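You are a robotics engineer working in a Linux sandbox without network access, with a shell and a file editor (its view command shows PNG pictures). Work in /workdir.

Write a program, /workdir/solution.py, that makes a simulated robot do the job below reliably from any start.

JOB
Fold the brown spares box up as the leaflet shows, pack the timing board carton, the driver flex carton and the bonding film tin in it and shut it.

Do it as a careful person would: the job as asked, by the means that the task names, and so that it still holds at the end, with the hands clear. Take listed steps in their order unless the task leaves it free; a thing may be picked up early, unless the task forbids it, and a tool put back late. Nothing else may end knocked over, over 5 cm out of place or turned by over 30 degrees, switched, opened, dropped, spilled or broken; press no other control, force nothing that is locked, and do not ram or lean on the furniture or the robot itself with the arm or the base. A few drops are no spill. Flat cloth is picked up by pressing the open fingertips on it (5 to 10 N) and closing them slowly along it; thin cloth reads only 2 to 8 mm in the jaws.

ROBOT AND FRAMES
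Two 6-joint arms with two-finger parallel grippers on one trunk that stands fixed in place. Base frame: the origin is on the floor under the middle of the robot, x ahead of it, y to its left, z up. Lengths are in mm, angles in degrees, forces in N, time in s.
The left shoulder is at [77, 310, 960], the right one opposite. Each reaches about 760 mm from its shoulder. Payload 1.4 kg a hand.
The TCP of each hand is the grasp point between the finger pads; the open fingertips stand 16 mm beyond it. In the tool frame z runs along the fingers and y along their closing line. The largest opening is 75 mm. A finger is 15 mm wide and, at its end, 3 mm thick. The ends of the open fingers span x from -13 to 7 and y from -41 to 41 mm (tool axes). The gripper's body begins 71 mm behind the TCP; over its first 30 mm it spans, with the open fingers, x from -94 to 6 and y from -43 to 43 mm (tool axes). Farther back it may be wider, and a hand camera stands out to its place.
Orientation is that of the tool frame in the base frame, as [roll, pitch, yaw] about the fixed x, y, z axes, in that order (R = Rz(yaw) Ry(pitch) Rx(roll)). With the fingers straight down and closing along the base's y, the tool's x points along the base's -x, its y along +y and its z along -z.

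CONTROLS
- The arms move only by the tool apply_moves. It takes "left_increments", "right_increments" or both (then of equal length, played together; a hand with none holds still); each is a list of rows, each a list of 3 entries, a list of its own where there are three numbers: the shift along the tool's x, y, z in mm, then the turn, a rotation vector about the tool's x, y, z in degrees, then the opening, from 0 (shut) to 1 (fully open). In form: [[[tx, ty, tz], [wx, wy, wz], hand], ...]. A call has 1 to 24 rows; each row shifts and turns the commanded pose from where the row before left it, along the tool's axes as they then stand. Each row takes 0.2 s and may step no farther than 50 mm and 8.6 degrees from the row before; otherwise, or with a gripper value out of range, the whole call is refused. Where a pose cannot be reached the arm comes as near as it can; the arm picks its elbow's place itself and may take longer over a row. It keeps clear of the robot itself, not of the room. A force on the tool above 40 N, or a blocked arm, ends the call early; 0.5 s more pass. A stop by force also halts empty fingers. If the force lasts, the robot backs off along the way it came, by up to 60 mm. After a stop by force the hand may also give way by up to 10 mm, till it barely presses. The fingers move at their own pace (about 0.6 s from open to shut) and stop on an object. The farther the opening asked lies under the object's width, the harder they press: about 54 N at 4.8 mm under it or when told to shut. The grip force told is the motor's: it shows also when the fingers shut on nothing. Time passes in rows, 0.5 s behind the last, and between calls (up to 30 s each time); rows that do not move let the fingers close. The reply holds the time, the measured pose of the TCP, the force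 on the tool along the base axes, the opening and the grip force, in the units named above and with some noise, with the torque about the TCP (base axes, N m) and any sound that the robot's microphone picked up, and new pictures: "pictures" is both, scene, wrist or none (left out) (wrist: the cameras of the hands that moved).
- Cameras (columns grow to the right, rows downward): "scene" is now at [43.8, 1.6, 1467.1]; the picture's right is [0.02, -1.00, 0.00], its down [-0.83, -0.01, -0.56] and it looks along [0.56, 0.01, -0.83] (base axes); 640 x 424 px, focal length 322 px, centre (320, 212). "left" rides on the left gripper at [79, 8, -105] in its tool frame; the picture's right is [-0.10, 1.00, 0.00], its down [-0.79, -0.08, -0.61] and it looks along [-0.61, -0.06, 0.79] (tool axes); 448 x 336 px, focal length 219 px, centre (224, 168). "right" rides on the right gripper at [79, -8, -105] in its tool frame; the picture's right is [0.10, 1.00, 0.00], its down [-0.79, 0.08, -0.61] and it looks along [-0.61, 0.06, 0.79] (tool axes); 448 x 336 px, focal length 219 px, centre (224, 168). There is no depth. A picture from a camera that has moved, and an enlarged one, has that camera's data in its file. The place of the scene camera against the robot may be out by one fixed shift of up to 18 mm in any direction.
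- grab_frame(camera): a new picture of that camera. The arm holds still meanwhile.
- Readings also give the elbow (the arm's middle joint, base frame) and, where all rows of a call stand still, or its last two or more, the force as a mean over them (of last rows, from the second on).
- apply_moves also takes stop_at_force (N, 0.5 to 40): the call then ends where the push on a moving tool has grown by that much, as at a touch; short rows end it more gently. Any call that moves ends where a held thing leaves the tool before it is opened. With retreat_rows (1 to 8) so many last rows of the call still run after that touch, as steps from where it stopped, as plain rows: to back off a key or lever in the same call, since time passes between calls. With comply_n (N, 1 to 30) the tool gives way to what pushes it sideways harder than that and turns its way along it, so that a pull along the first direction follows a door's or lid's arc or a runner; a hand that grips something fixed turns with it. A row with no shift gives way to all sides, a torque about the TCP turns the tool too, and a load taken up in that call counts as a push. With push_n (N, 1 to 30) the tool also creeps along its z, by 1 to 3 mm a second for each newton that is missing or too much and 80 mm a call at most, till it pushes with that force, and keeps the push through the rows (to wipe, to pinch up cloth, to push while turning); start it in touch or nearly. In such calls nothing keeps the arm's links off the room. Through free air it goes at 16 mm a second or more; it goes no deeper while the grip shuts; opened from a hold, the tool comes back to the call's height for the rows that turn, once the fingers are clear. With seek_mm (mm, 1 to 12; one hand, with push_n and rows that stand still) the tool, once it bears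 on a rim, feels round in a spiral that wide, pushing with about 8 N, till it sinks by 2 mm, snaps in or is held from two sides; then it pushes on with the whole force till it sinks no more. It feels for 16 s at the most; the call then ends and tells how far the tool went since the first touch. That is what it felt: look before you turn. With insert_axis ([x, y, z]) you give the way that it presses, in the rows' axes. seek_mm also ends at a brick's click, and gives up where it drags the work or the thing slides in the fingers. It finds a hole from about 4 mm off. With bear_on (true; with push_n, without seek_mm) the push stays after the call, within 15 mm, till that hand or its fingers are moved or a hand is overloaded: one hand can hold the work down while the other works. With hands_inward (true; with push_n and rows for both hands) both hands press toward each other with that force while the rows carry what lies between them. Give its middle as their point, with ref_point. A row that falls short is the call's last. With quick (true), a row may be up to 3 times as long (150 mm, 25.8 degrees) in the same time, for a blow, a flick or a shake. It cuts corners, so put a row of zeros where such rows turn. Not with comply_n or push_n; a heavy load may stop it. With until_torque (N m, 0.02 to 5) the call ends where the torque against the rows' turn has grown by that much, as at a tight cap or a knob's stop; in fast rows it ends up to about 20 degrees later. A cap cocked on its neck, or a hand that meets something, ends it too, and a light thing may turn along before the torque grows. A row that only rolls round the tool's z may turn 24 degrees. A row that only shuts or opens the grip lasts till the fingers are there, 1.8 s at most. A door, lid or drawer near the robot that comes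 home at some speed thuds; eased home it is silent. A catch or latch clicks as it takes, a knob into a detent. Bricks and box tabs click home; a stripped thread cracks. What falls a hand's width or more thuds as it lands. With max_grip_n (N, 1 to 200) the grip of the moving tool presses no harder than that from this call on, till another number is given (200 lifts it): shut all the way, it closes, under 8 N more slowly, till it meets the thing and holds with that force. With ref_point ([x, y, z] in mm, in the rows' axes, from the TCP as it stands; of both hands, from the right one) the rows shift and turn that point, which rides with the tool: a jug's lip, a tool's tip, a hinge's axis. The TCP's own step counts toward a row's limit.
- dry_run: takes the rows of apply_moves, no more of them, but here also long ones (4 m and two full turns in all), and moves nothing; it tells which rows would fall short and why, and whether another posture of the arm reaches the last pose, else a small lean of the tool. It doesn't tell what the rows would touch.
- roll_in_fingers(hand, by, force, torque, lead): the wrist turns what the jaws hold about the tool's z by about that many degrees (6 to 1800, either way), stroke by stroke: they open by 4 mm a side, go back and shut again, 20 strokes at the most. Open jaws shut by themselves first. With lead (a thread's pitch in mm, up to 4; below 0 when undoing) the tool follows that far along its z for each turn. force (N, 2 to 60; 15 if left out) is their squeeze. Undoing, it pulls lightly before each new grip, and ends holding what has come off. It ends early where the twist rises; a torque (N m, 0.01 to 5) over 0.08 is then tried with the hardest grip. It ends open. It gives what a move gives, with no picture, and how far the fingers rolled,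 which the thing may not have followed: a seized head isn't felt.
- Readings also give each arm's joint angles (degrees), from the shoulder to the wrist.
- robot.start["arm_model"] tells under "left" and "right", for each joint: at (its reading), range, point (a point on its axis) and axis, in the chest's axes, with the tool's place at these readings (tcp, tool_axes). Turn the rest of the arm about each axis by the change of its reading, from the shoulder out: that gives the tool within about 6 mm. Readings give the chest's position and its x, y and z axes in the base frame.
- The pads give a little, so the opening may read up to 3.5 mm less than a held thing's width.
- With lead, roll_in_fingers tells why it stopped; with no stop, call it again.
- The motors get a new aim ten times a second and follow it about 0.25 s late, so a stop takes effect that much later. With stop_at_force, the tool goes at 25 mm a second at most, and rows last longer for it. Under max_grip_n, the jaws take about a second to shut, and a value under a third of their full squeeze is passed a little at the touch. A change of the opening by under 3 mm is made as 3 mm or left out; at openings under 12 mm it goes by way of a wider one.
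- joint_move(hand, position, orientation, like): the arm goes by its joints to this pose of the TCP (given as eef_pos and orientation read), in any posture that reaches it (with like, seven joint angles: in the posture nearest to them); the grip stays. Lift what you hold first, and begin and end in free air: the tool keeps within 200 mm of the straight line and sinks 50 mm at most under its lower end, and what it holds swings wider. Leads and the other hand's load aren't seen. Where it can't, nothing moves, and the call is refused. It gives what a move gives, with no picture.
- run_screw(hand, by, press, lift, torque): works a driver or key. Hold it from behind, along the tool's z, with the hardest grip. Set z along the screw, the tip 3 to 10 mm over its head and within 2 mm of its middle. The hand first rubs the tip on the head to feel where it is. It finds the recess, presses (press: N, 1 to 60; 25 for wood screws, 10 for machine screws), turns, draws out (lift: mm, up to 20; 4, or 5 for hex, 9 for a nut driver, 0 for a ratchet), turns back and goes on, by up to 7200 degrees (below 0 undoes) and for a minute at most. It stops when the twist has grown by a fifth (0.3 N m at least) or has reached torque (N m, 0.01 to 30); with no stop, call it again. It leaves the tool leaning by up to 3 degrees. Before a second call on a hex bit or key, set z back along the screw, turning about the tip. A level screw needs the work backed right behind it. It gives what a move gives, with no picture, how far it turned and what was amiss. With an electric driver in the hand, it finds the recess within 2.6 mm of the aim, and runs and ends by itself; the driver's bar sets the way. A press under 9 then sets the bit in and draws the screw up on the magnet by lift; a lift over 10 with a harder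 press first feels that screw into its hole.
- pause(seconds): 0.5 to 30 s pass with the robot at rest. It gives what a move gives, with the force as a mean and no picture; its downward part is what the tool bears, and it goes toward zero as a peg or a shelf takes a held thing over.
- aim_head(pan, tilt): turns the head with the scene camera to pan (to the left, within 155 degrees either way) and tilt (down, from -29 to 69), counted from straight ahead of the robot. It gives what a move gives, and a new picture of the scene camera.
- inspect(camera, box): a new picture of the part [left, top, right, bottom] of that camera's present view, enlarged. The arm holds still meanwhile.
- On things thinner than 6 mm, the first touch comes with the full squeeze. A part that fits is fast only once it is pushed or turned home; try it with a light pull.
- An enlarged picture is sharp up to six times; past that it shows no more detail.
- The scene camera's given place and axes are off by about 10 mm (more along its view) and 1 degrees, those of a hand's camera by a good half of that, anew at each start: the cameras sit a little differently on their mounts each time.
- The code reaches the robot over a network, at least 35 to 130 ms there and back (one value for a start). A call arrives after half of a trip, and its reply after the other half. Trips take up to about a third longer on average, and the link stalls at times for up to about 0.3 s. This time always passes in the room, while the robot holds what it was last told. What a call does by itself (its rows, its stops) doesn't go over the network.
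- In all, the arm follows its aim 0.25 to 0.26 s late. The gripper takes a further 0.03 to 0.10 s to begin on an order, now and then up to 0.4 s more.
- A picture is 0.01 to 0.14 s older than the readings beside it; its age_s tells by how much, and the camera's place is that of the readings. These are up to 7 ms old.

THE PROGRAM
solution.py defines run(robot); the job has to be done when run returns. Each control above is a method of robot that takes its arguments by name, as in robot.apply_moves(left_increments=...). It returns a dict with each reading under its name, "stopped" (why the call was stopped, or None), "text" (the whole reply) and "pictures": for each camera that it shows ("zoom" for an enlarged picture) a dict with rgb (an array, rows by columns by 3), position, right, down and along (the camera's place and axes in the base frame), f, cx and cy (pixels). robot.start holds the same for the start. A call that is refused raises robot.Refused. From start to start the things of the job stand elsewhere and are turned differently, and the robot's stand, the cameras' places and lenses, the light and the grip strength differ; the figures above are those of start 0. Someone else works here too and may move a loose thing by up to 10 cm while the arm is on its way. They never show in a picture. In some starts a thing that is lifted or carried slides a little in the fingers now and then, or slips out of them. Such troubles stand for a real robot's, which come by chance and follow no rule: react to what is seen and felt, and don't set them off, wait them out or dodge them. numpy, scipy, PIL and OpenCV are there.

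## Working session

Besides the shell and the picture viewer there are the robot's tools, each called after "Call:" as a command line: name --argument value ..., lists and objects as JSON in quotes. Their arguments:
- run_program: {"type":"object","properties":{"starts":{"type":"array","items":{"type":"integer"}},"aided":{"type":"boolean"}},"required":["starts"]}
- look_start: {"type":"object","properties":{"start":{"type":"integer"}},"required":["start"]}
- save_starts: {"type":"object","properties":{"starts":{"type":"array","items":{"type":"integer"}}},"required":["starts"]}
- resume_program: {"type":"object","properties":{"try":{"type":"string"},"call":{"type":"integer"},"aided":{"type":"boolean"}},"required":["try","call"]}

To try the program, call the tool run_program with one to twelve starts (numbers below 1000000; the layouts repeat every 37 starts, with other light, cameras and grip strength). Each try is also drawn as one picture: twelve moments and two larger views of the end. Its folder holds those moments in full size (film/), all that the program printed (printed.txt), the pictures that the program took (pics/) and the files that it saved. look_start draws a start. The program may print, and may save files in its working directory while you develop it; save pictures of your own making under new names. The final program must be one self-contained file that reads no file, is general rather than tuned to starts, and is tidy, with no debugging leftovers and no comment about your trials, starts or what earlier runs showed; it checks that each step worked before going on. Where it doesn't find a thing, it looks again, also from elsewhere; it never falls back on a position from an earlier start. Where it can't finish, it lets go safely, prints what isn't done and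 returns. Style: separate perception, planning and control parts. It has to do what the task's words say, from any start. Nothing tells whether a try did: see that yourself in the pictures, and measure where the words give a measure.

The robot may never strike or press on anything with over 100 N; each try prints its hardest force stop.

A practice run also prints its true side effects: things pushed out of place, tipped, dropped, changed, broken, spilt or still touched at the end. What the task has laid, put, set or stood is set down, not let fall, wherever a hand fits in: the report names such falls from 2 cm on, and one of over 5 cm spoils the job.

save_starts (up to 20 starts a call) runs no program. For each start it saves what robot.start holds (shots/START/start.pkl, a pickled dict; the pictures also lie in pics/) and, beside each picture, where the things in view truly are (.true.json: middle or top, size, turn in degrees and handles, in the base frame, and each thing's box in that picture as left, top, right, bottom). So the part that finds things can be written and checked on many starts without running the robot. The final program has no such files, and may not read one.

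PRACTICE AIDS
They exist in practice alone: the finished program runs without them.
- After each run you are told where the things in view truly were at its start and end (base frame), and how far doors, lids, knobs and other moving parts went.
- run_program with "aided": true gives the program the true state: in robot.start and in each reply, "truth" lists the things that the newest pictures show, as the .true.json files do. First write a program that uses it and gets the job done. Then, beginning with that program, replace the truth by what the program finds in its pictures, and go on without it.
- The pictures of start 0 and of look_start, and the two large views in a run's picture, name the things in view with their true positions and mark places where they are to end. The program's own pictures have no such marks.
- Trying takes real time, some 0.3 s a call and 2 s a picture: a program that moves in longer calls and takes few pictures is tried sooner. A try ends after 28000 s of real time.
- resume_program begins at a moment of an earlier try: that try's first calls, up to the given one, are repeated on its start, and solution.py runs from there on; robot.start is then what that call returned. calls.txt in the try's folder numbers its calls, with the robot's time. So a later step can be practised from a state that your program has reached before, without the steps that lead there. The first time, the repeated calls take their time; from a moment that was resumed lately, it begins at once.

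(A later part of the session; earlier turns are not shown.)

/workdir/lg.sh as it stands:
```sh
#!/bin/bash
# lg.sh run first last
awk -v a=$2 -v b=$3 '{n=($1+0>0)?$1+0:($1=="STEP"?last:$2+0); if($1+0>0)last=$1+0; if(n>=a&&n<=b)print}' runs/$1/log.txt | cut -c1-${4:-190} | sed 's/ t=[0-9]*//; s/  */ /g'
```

```bash
cd /workdir; for r in 067_start12 077_start1 077_start5 079_start0 085_start42 089_start116 089_start121; do echo == $r; grep -B1 "slipped" runs/$r/printed.txt | cut -c1-110; n=$(grep -B1 "slipped" runs/$r/printed.txt | grep '!!' | head -1 | awk '{print $2}'); ./lg.sh $r $((n-1)) $n 150; ./lg.sh $r $n $((n+12)) 150 | grep ITEM | head -2; done; grep -h "does not hold" runs/0[6-8]*/printed.txt | sort | uniq -c
```

```text
== 067_start12
While trying to shut the box: the lid is not down.
While trying to shut the box: the flap has slipped off the finger.
While trying to shut the box: the flap has slipped off the finger.
While trying to shut the box: the flap has slipped off the finger.
== 077_start1
While trying to set the sides upright: a finger has slipped over its side.
While trying to set the sides upright: a finger has slipped over its side.
While trying to set the sides upright: a finger has slipped over its side.
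While trying to set the sides upright: a finger has slipped over its side.
1 find_blank:105 (379,-12,-109) |l [-142 441 206] miss[-1 1 2] F[-1 0 -1] w74.9 |r [-140 -443 205] miss[1 -3 1] F[-1 0 -1] w74.9
2 find_blank:107 (379,-12,-109) 
3 find_blank:107 (379,-12,-109) 
 LOOK 7 find_blank:109 share 0.99 [ 25.7 -10.4] -0.4
STEP 0 find the box call 7 (379,-12,-109) 
8 calibrate:119 (379,-12,-109) |l [-79 22 102] miss[2 1 -2] F[-0 1 -0] w74.9
 CAL left 1 0.03 [ 0.7 0.5 -0.6 0.2 -0.5 -2.5] [31.1 -2.4 4.1]
10 calibrate:119 (379,-12,-109) |l [44 -61 84] miss[2 -1 0] F[-1 -2 0] w74.9
12 calibrate:119 (379,-12,-109) |l [67 -62 83] miss[1 -1 -2] F[2 1 0] w74.9
 CAL left 3 0.19 [ 0.6 0.4 -0.4 0.7 -1.7 -2.6] [36.5 -5.6 -2. ]
14 calibrate:119 (379,-12,-109) |l [-11 -36 84] miss[-1 -1 1] F[-1 -1 -0] w74.9
17 calibrate:119 (379,-12,-109) |l [26 -63 81] miss[1 -1 -2] F[2 3 1] w74.9
19 calibrate:119 (379,-12,-109) |l [24 -33 94] miss[-2 -0 0] F[0 -1 1] w74.9
21 calibrate:119 (379,-12,-109) |l [94 48 95] miss[0 -2 -3] F[1 1 -1] w74.9
23 calibrate:119 (379,-12,-109) |l [21 -101 90] miss[3 -2 1] F[-0 0 0] w74.9
25 calibrate:119 (379,-12,-109) |l [-45 -66 92] miss[-2 -1 0] F[-0 -1 1] w74.9
27 calibrate:119 (379,-12,-109) |l [-97 -9 98] miss[-1 -1 -3] F[-1 2 -0] w74.9
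29 calibrate:119 (379,-12,-109) |l [80 -20 83] miss[0 1 -3] F[1 -0 -0] w74.9
31 calibrate:125 (379,-12,-109) |l [-380 -251 204] miss[8 40 0] F[1 -2 -0] w74.9
32 calibrate:125 (379,-12,-109) |l [-391 -291 206] miss[-3 0 2] F[1 0 -0] w74.9
 LOOK 34 calibrate:125 share 0.99 [ 25.7 -10.4] -0.4
 CAL left 12 0.78 [ 0.4 -0. -0.2 1.2 -0.7 -2.9] [37.3 -8.7 -3.8]
STEP 1 calibrate the left a call 34 (379,-12,-109) 
35 calibrate:119 (379,-12,-109) |r [42 16 95] miss[-0 -2 -2] F[-1 1 -1] w74.9
 CAL right 1 0.01 [-0.6 0.3 -0.8 1.9 0.7 -0.8] [26.4 -4.2 10. ]
37 calibrate:119 (379,-12,-109) |r [75 40 92] miss[0 -1 -1] F[1 -2 1] w74.9
39 calibrate:119 (379,-12,-109) |r [40 -21 77] miss[1 -1 -2] F[-0 -0 -0] w74.9
 CAL right 3 0.14 [-0.8 -0.6 0.3 2.9 0.9 -1. ] [35. -2.6 -2.2]
41 calibrate:119 (379,-12,-109) |r [30 -73 92] miss[-0 -0 -1] F[2 -1 1] w74.9
43 calibrate:119 (379,-12,-109) |r [98 -88 91] miss[-0 -1 0] F[2 -1 0] w74.9
45 calibrate:119 (379,-12,-109) |r [66 22 94] miss[3 -0 -8] F[-0 1 0] w74.9
47 calibrate:119 (379,-12,-109) |r [60 69 108] miss[0 0 -1] F[-1 2 -0] w74.9
49 calibrate:119 (379,-12,-109) |r [51 -5 90] miss[3 1 -2] F[1 0 1] w74.9
50 calibrate:119 (379,-12,-109) |r [48 -7 91] miss[0 -1 -1] F[1 -0 0] w74.9
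52 calibrate:119 (379,-12,-109) |r [52 -90 96] miss[-1 0 -0] F[1 -0 1] w74.9
54 calibrate:119 (379,-12,-109) |r [29 41 82] miss[-1 2 -2] F[-2 1 -1] w74.9
56 calibrate:119 (379,-12,-109) |r [43 -64 97] miss[2 -1 1] F[2 -2 1] w74.9
58 calibrate:119 (379,-12,-109) |r [24 -12 78] miss[0 0 -2] F[-2 1 0] w74.9
60 calibrate:125 (379,-12,-109) |r [445 -1 206] miss[3 -3 2] F[0 -1 -1] w74.9
 LOOK 62 calibrate:125 share 0.99 [ 25.7 -10.4] -0.4
 CAL right 12 0.67 [-0.4 -0.2 0.6 2.4 0.4 -0.5] [35.9 -6.6 -4.5]
STEP 2 calibrate the right call 62 (379,-12,-109) 
STEP 3 find the free part o call 62 (379,-12,-109) 
 ITEM 63 find_item:471 timing board carton True [-5.4 -4.7] -1.0 z 749.0 0
 ITEM 64 find_item:471 driver flex carton True [-14.5 -2.5] -1.0 z 749.0 0
 ITEM 65 find_item:471 bonding film tin True [-15.8 -4.9] 11.2 z 749.0 0
66 pick:535 (379,-12,-109) |l [-320 -21 52] miss[0 -2 -2] F[0 -1 -1] w74.9
 ITEM 67 pick:536 timing board carton True [-5.3 -5.2] -1.2 z 749.0 0
68 pick:543 (379,-12,-109) |l [-319 -21 24] miss[1 -2 -2] F[-0 0 -1] w59.8
69 pick:544 (379,-12,-109) |l [-319 -19 25] miss[1 -1 -1] F[-1 1 0] w59.8
70 pick:545 (379,-12,-109) |l [-317 -21 2] miss[2 -2 -2] F[-1 -0 -1] w59.8
71 pick:546 (379,-12,-109) |l [-319 -22 0] miss[1 -3 -4] F[-0 2 -0] w59.8
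72 pick:546 (379,-12,-109) |l [-320 -18 4] miss[-1 1 -0] F[-0 2 -1] w59.8
73 pick:547 (379,-12,-109) |l [-321 -17 4] miss[-1 1 0] F[-0 -1 0] w45.6
74 set_down:557 (379,-12,-109) |l [-366 -31 23] miss[-1 -0 -1] F[0 2 1] w45.6
75 set_down:559 (379,-12,-109) |l [-367 -33 26] miss[-2 -2 -2] F[-1 0 2] w45.6
76 set_down:560 (379,-12,-109) |l [-368 -29 32] miss[-3 2 4] F[0 -2 1] w45.6
77 set_down:560 (379,-12,-109) |l [-365 -32 29] miss[0 -1 1] F[0 -0 -1] w45.6
78 set_down:561 (379,-12,-109) |l [-363 -35 4] miss[3 -4 1] F[-1 2 -6] w45.6
79 set_down:564 (379,-12,-109) |l [-362 -38 1] miss[3 -6 -3] F[-1 -0 -1] w57.6
80 set_down:566 (379,-12,-109) |l [-365 -33 61] miss[0 -1 -1] F[1 1 1] w57.6
81 make_way:504 (379,-12,-109) |l [-394 -255 206] miss[-1 -2 2] F[1 -1 -1] w57.6
 LOOK 83 make_way:504 share 0.99 [-10.9 -2.8] -0.4
 ITEM 84 find_item:471 timing board carton True [-4.5 -4.5] -1.0 z 749.0 0
85 drag:152 (379,-12,-109) |l [-105 89 27] miss[5 -3 -0] F[-1 -1 -2] w0.0 |r [104 165 25] miss[-1 -3 -3] F[-0 0 -1] w0.0
87 drag:160 (386,6,-91) |l [-149 46 20] miss[-0 -1 -3] F[-1 0 1] w0.0 |r [34 187 13] miss[6 -3 -10] F[-1 0 1] w0.0
88 draw_into_place:147 (386,6,-91) |l [-439 -112 207] miss[1 -2 3] F[-0 -0 -1] w0.0 |r [440 -112 205] miss[0 -2 1] F[-0 -1 -0] w0.0
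 LOOK 90 draw_into_place:147 share 1.00 [-11.5 -3.2] -1.3
STEP 4 calibrate the right call 90 (386,6,-91) 
91 fold_side:176 (386,6,-91) |l [-62 -1 20] miss[0 -1 -0] F[-0 -2 -1] w74.9 |r [113 -4 56] miss[-2 -4 -2] F[0 -1 -1] w0.0
93 prise_side:197 (386,6,-91) |l [-62 -1 9] miss[1 -1 0] F[1 1 -1] w74.9
94 prise_side:199 (385,6,-91) |l [-63 -1 2] miss[-0 -1 -0] F[-1 -2 -12] w74.6
95 prise_side:200 (385,9,-92) |l [-63 -2 2] miss[-1 -2 -1] F[0 0 -14] w67.2
96 prise_side:202 (385,8,-92) |l [-65 -2 2] miss[-3 -2 -1] F[5 1 -24] w64.8
97 prise_side:203 Ls=39 (385,8,-92) |l [-67 -3 2] miss[-5 -3 -0] F[6 1 -22] w60.2
98 prise_side:204 Ls=15 (385,8,-92) |l [-145 -1 6] miss[-2 -1 -2] F[-0 2 -0] w60.0
99 fold_side:180 (385,8,-92) |l [-145 -2 1] miss[-3 -2 -3] F[-0 0 -0] w42.0 |r [48 -4 12] miss[3 -4 -3] F[-1 2 -1] w0.0
100 fold_side:181 (385,8,-92) |r [49 -2 5] miss[1 -2 -3] F[1 -0 -0] w0.0
101 fold_side:181 (386,9,-92) |r [45 -1 3] miss[0 -1 1] F[-2 0 -18] w0.0
102 fold_side:182 Ls=21 (386,9,-92) |l [-122 -2 2] miss[6 -2 3] F[4 1 -2] w42.2
103 fold_side:183 Ls=75 (386,9,-92) |l [-97 -4 24] miss[12 -4 4] F[6 3 -2] w42.2
104 fold_side:184 Lfe=-3 Ls=136 Lbe=-3 (386,9,-92) |l [-68 -2 22] miss[-3 -2 2] F[7 -1 -2] w42.7
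105 fold_side:185 Lfe=-1 Ls=69 Lbe=-1 (386,9,-92) |l [-119 -1 61] miss[-3 -1 1] F[-0 0 1] w42.0
106 fold_side:186 (386,10,-92) |r [79 0 62] miss[-1 0 -1] F[-1 1 -0] w0.0
107 fold_side:188 (386,10,-92) |l [-434 -132 207] miss[-1 1 3] F[1 -1 -0] w42.0 |r [448 -90 202] miss[1 7 -2] F[-0 -0 0] w0.0
 LOOK 109 fold_side:188 share 1.00 [-10.4 -3.5] -0.5 Ls 70/69
STEP 5 fold the left side u call 109 (386,10,-92) Ls=69
110 fold_side:176 (386,10,-92) |l [-116 -4 56] miss[-1 -4 -2] F[1 0 -0] w0.0 |r [63 -2 18] miss[1 -2 -2] F[0 -0 -1] w74.6
112 prise_side:197 (386,10,-92) |r [62 -1 7] miss[-0 -1 -2] F[-0 1 -1] w74.6
113 prise_side:198 (386,10,-92) |r [62 -1 8] miss[-0 -1 -1] F[1 -2 0] w74.6
114 prise_side:199 (386,10,-92) |r [62 0 2] miss[-1 0 -0] F[3 -1 -13] w74.4
115 prise_side:200 (386,8,-92) |r [64 -0 2] miss[1 -0 -1] F[1 -1 -14] w67.7
116 prise_side:202 (386,8,-92) |r [64 -1 2] miss[1 -1 -1] F[-4 1 -23] w67.7
117 prise_side:203 Rs=41 (386,8,-92) |r [65 -1 3] miss[3 -1 0] F[-5 2 -22] w62.2
118 prise_side:204 Rs=15 (386,8,-92) |r [142 0 9] miss[-2 0 1] F[1 -2 0] w61.2
119 fold_side:180 Ls=137 (389,-12,-92) |l [-34 1 31] miss[11 1 16] F[1 2 -7] w0.0 |r [144 -3 2] miss[3 -3 -2] F[1 0 -0] w43.2
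120 fold_side:181 Lfe=-4 Lbe=-4 (389,-12,-92) |l [-33 0 31] miss[15 0 23] F[-2 2 -8] w0.0
121 fold_side:181 Lfe=-17 Ls=145 Lbe=-18 (389,-12,-92) |l [-28 1 27] miss[17 1 25] F[0 0 -20] w0.0
122 fold_side:182 Lfe=-29 Rs=38 Ls=149 Lbe=-29 (390,-10,-92) |r [126 1 2] miss[-3 1 3] F[-6 0 -1] w41.3
123 fold_side:183 Lfe=-38 Rs=82 Ls=152 Lbe=-39 (391,-9,-91) |r [109 1 13] miss[-1 1 -7] F[-7 3 2] w41.3
124 fold_side:184 Lfe=-59 Rs=134 Ls=158 Lbe=-59 (391,-3,-92) |r [90 2 12] miss[25 2 -8] F[-8 -3 -2] w41.8
125 fold_side:185 Lfe=-76 Rs=68 Ls=162 Lbe=-76 (391,-1,-92) |r [119 -3 60] miss[2 -3 0] F[1 -2 0] w40.8
126 fold_side:186 Lfe=-39 Ls=95 Lbe=-39 (391,-1,-92) |l [-81 -2 64] miss[-1 -2 1] F[0 0 2] w0.0
127 fold_side:188 (391,-1,-92) |l [-431 -138 205] miss[-3 -3 1] F[1 -1 -0] w0.0 |r [455 -97 203] miss[4 -0 -1] F[-1 -1 -0] w40.8
 LOOK 129 fold_side:188 share 0.83 [-10.9 -3. ] -0.5 Rs 68/68
STEP 6 fold the right side call 129 (391,-1,-92) Lfe=-39 Rs=68 Ls=95 Lbe=-39
130 set_sides:219 (391,-1,-92) |l [-128 -2 60] miss[0 -2 0] F[-0 -0 -2] w0.0 |r [130 -0 60] miss[2 -0 0] F[1 -2 -0] w0.0
132 set_sides:220 (391,-1,-92) |l [-124 -3 30] miss[0 -3 1] F[0 0 -1] w0.0 |r [126 1 28] miss[2 1 -1] F[-1 -0 -1] w0.0
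133 set_sides:221 (391,-1,-92) |l [-125 -2 26] miss[-0 -2 -3] F[1 2 -0] w0.0 |r [125 -2 27] miss[1 -2 -2] F[-1 -1 0] w0.0
134 set_sides:221 (391,-1,-92) |l [-126 -2 27] miss[-2 -2 -2] F[-0 -0 1] w0.0 |r [124 -2 26] miss[-0 -2 -3] F[-0 -2 1] w0.0
135 set_sides:221 (391,-1,-92) |l [-125 1 30] miss[-0 1 1] F[2 -1 2] w0.0 |r [125 -2 28] miss[0 -2 -1] F[-0 2 1] w0.0
136 set_sides:221 (391,-1,-92) |l [-124 -0 29] miss[0 -0 0] F[0 -0 -1] w0.0 |r [123 3 31] miss[-1 3 2] F[2 1 0] w0.0
137 set_sides:222 Rs=114 Ls=101 (399,34,-93) |l [-42 0 26] miss[26 0 2] F[1 2 0] w0.0 |r [41 9 32] miss[-27 9 8] F[-2 0 -1] w0.0
138 back_off:96 Rs=72 Ls=95 (402,61,-95) |l [-60 -1 21] miss[7 -1 -3] F[-1 -1 -0] w13.9
139 back_off:97 (402,62,-95) |l [-81 -4 80] miss[2 -4 -1] F[-0 0 1] w13.9
140 back_off:96 Rs=68 (402,62,-95) |r [61 6 27] miss[-6 6 3] F[-1 0 -1] w13.9
141 back_off:97 (402,62,-95) |r [83 1 83] miss[0 1 1] F[-0 -1 1] w13.9
142 attempt:689 (402,62,-95) |l [-439 -141 205] miss[-1 -1 1] F[1 -2 -0] w13.9 |r [443 -100 207] miss[2 1 3] F[-0 -1 -1] w13.9
 LOOK 144 attempt:689 share 0.92 [-10. -3.2] -0.7 Ls 95/95 Rs 68/68
145 set_sides:219 (402,62,-95) |l [-129 -2 60] miss[-0 -2 0] F[1 1 -2] w0.0 |r [129 -1 57] miss[0 -1 -3] F[-1 1 -0] w0.0
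147 set_sides:220 (402,62,-95) |l [-124 -3 29] miss[0 -3 0] F[1 1 -1] w0.0 |r [125 -0 27] miss[1 -0 -2] F[1 -1 -1] w0.0
148 set_sides:221 (402,62,-95) |l [-125 -3 27] miss[-0 -3 -2] F[0 -0 0] w0.0 |r [124 -1 28] miss[-1 -1 -1] F[1 -1 1] w0.0
149 set_sides:221 (402,62,-95) |l [-125 -5 27] miss[-1 -5 -2] F[1 1 0] w0.0
150 set_sides:221 (402,62,-95) |l [-125 -2 29] miss[-0 -2 -0] F[0 1 0] w0.0
 ITEM 63 find_item:471 timing board carton True [-5.4 -4.7] -1.0 z 749.0 0
 ITEM 64 find_item:471 driver flex carton True [-14.5 -2.5] -1.0 z 749.0 0
== 077_start5
  !! 459 carry:79 stopped in row 1 (right hand): the force on the tool passed its limit at 49 N (the readings 
While trying to shut the box: a thing has slipped out of the fingers.
  !! 475 carry:79 stopped in row 1 (right hand): the force on the tool passed its limit at 49 N (the readings 
While trying to shut the box: a thing has slipped out of the fingers.
458 carry:79 top=87 inner=94 (422,-77,1) |r [-0 -63 40] miss[2 -24 29] F[-2 11 -34] w6.5
459 carry:79 top=89 inner=90 back=47 lid=35 (416,-99,2) |r [-2 -74 56] miss[-0 -35 45] F[-0 0 -1] w0.0
== 079_start0
  !! 75 set_down:566 stopped in row 5 (left hand): the held thing left the tool; the commanded pose is now the
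While setting the timing board carton aside: a thing has slipped out of the fingers.
74 pick:556 (442,23,-69) |l [-173 130 3] miss[-1 0 -1] F[-1 -1 -0] w45.5
75 set_down:566 (442,23,-69) |l [-192 136 20] miss[81 -34 -4] F[-0 -0 0] w16.8
 ITEM 83 find_item:480 timing board carton True [-3.7 2. ] 0.4 z 749.0 0
 ITEM 85 pick:545 timing board carton True [-2.5 1.7] -0.1 z 749.0 0
== 085_start42
  !! 389 set_down:580 stopped in row 18 (right hand): the held thing left the tool; the commanded pose is now 
While trying to pack the driver flex carton: a thing has slipped out of the fingers.
388 pick:569 (420,-20,-56) |r [171 -247 6] miss[0 1 0] F[2 1 0] w44.8
389 set_down:580 (420,-20,-56) |r [99 -139 49] miss[64 -173 -13] F[0 1 0] w15.2
 ITEM 397 find_item:485 driver flex carton False
 ITEM 398 find_item:485 driver flex carton True [-1.5 -0.6] 0.2 z 749.0 0
== 089_start116
  !! 70 set_down:584 stopped in row 10 (left hand): the held thing left the tool; the commanded pose is now th
While setting the timing board carton aside: a thing has slipped out of the fingers.
69 pick:573 (351,27,-99) |l [-226 13 4] miss[0 0 -0] F[-0 1 -1] w45.5
70 set_down:584 (351,27,-99) |l [-280 -44 25] miss[7 9 2] F[-1 -0 0] w16.2
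 ITEM 78 find_item:489 timing board carton True [-4.7 0.8] 0.3 z 749.0 0
 ITEM 80 pick:562 timing board carton True [-3.7 0.8] 0.3 z 749.0 0
== 089_start121
  !! 429 set_down:584 stopped in row 9 (right hand): the held thing left the tool; the commanded pose is now t
While trying to pack the bonding film tin: a thing has slipped out of the fingers.
428 pick:573 (407,-18,-54) |r [250 -58 3] miss[-2 -3 -1] F[1 3 -0] w44.3
429 set_down:584 (407,-18,-54) |r [192 -50 21] miss[157 -24 -39] F[1 2 -0] w23.2
 ITEM 437 find_item:489 bonding film tin True [ 8.3 -2.3] -1.4 z 749.0 0
 ITEM 439 pick:562 bonding film tin True [ 8.9 -2.5] -4.7 z 749.0 0
      2 While trying to pack the timing board carton: the left hand does not hold the timing board carton.
      1 While trying to roll the front wall: the left hand does not hold the wall.
      2 While trying to roll the front wall: the right hand does not hold the rolled wall.
      3 While trying to shut the box: the right hand does not hold the wall.
```

```bash
cd /workdir; ls; ls src2 dev2 old; wc -l src2/*.py; awk 'length>120' src2/*.py | wc -l; cat use.sh
```

```text
dev
dev2
lg.sh
mont.py
old
pics
runs
shots
solution.py
src
src2
start0
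tmp
use.sh
dev2:
build.py
ed.py
fake.py
fake2.py
h.py
items.py
mc.py
t1.py
t10.py
t11.py
t12.py
t13.py
t14.py
t15.py
t16.py
t17.py
t18.py
t19.py
t2.py
t20.py
t21.py
t22.py
t3.py
t4.py
t5.py
t6.py
t7.py
t8.py
t9.py
x1.py
x2.py

old:
dev_v1
e1.py
e2.py
e3.py
e4.py
e5.py
e6.py
e7.py
e8.py
kin.py
mot.py
solution_086.py
src2_079
src2_082
src2_084
src2_085
src2_088
src_v1
t1.py
t2.py
t3.py
t4.py
t5.py
t6.py
vis.py

src2:
bench.py
blank.py
ctl.py
geo.py
job.py
plan.py
see.py
   123 src2/bench.py
   152 src2/blank.py
   419 src2/ctl.py
   117 src2/geo.py
   747 src2/job.py
   465 src2/plan.py
   254 src2/see.py
  2277 total
0
#!/bin/bash
# use.sh 'python statements with robot in scope'
cat > /workdir/solution.py <<EOT
import sys
sys.path.insert(0,'/workdir/dev2'); sys.dont_write_bytecode=True
import h
from h import *
def run(robot):
    $1
EOT
```

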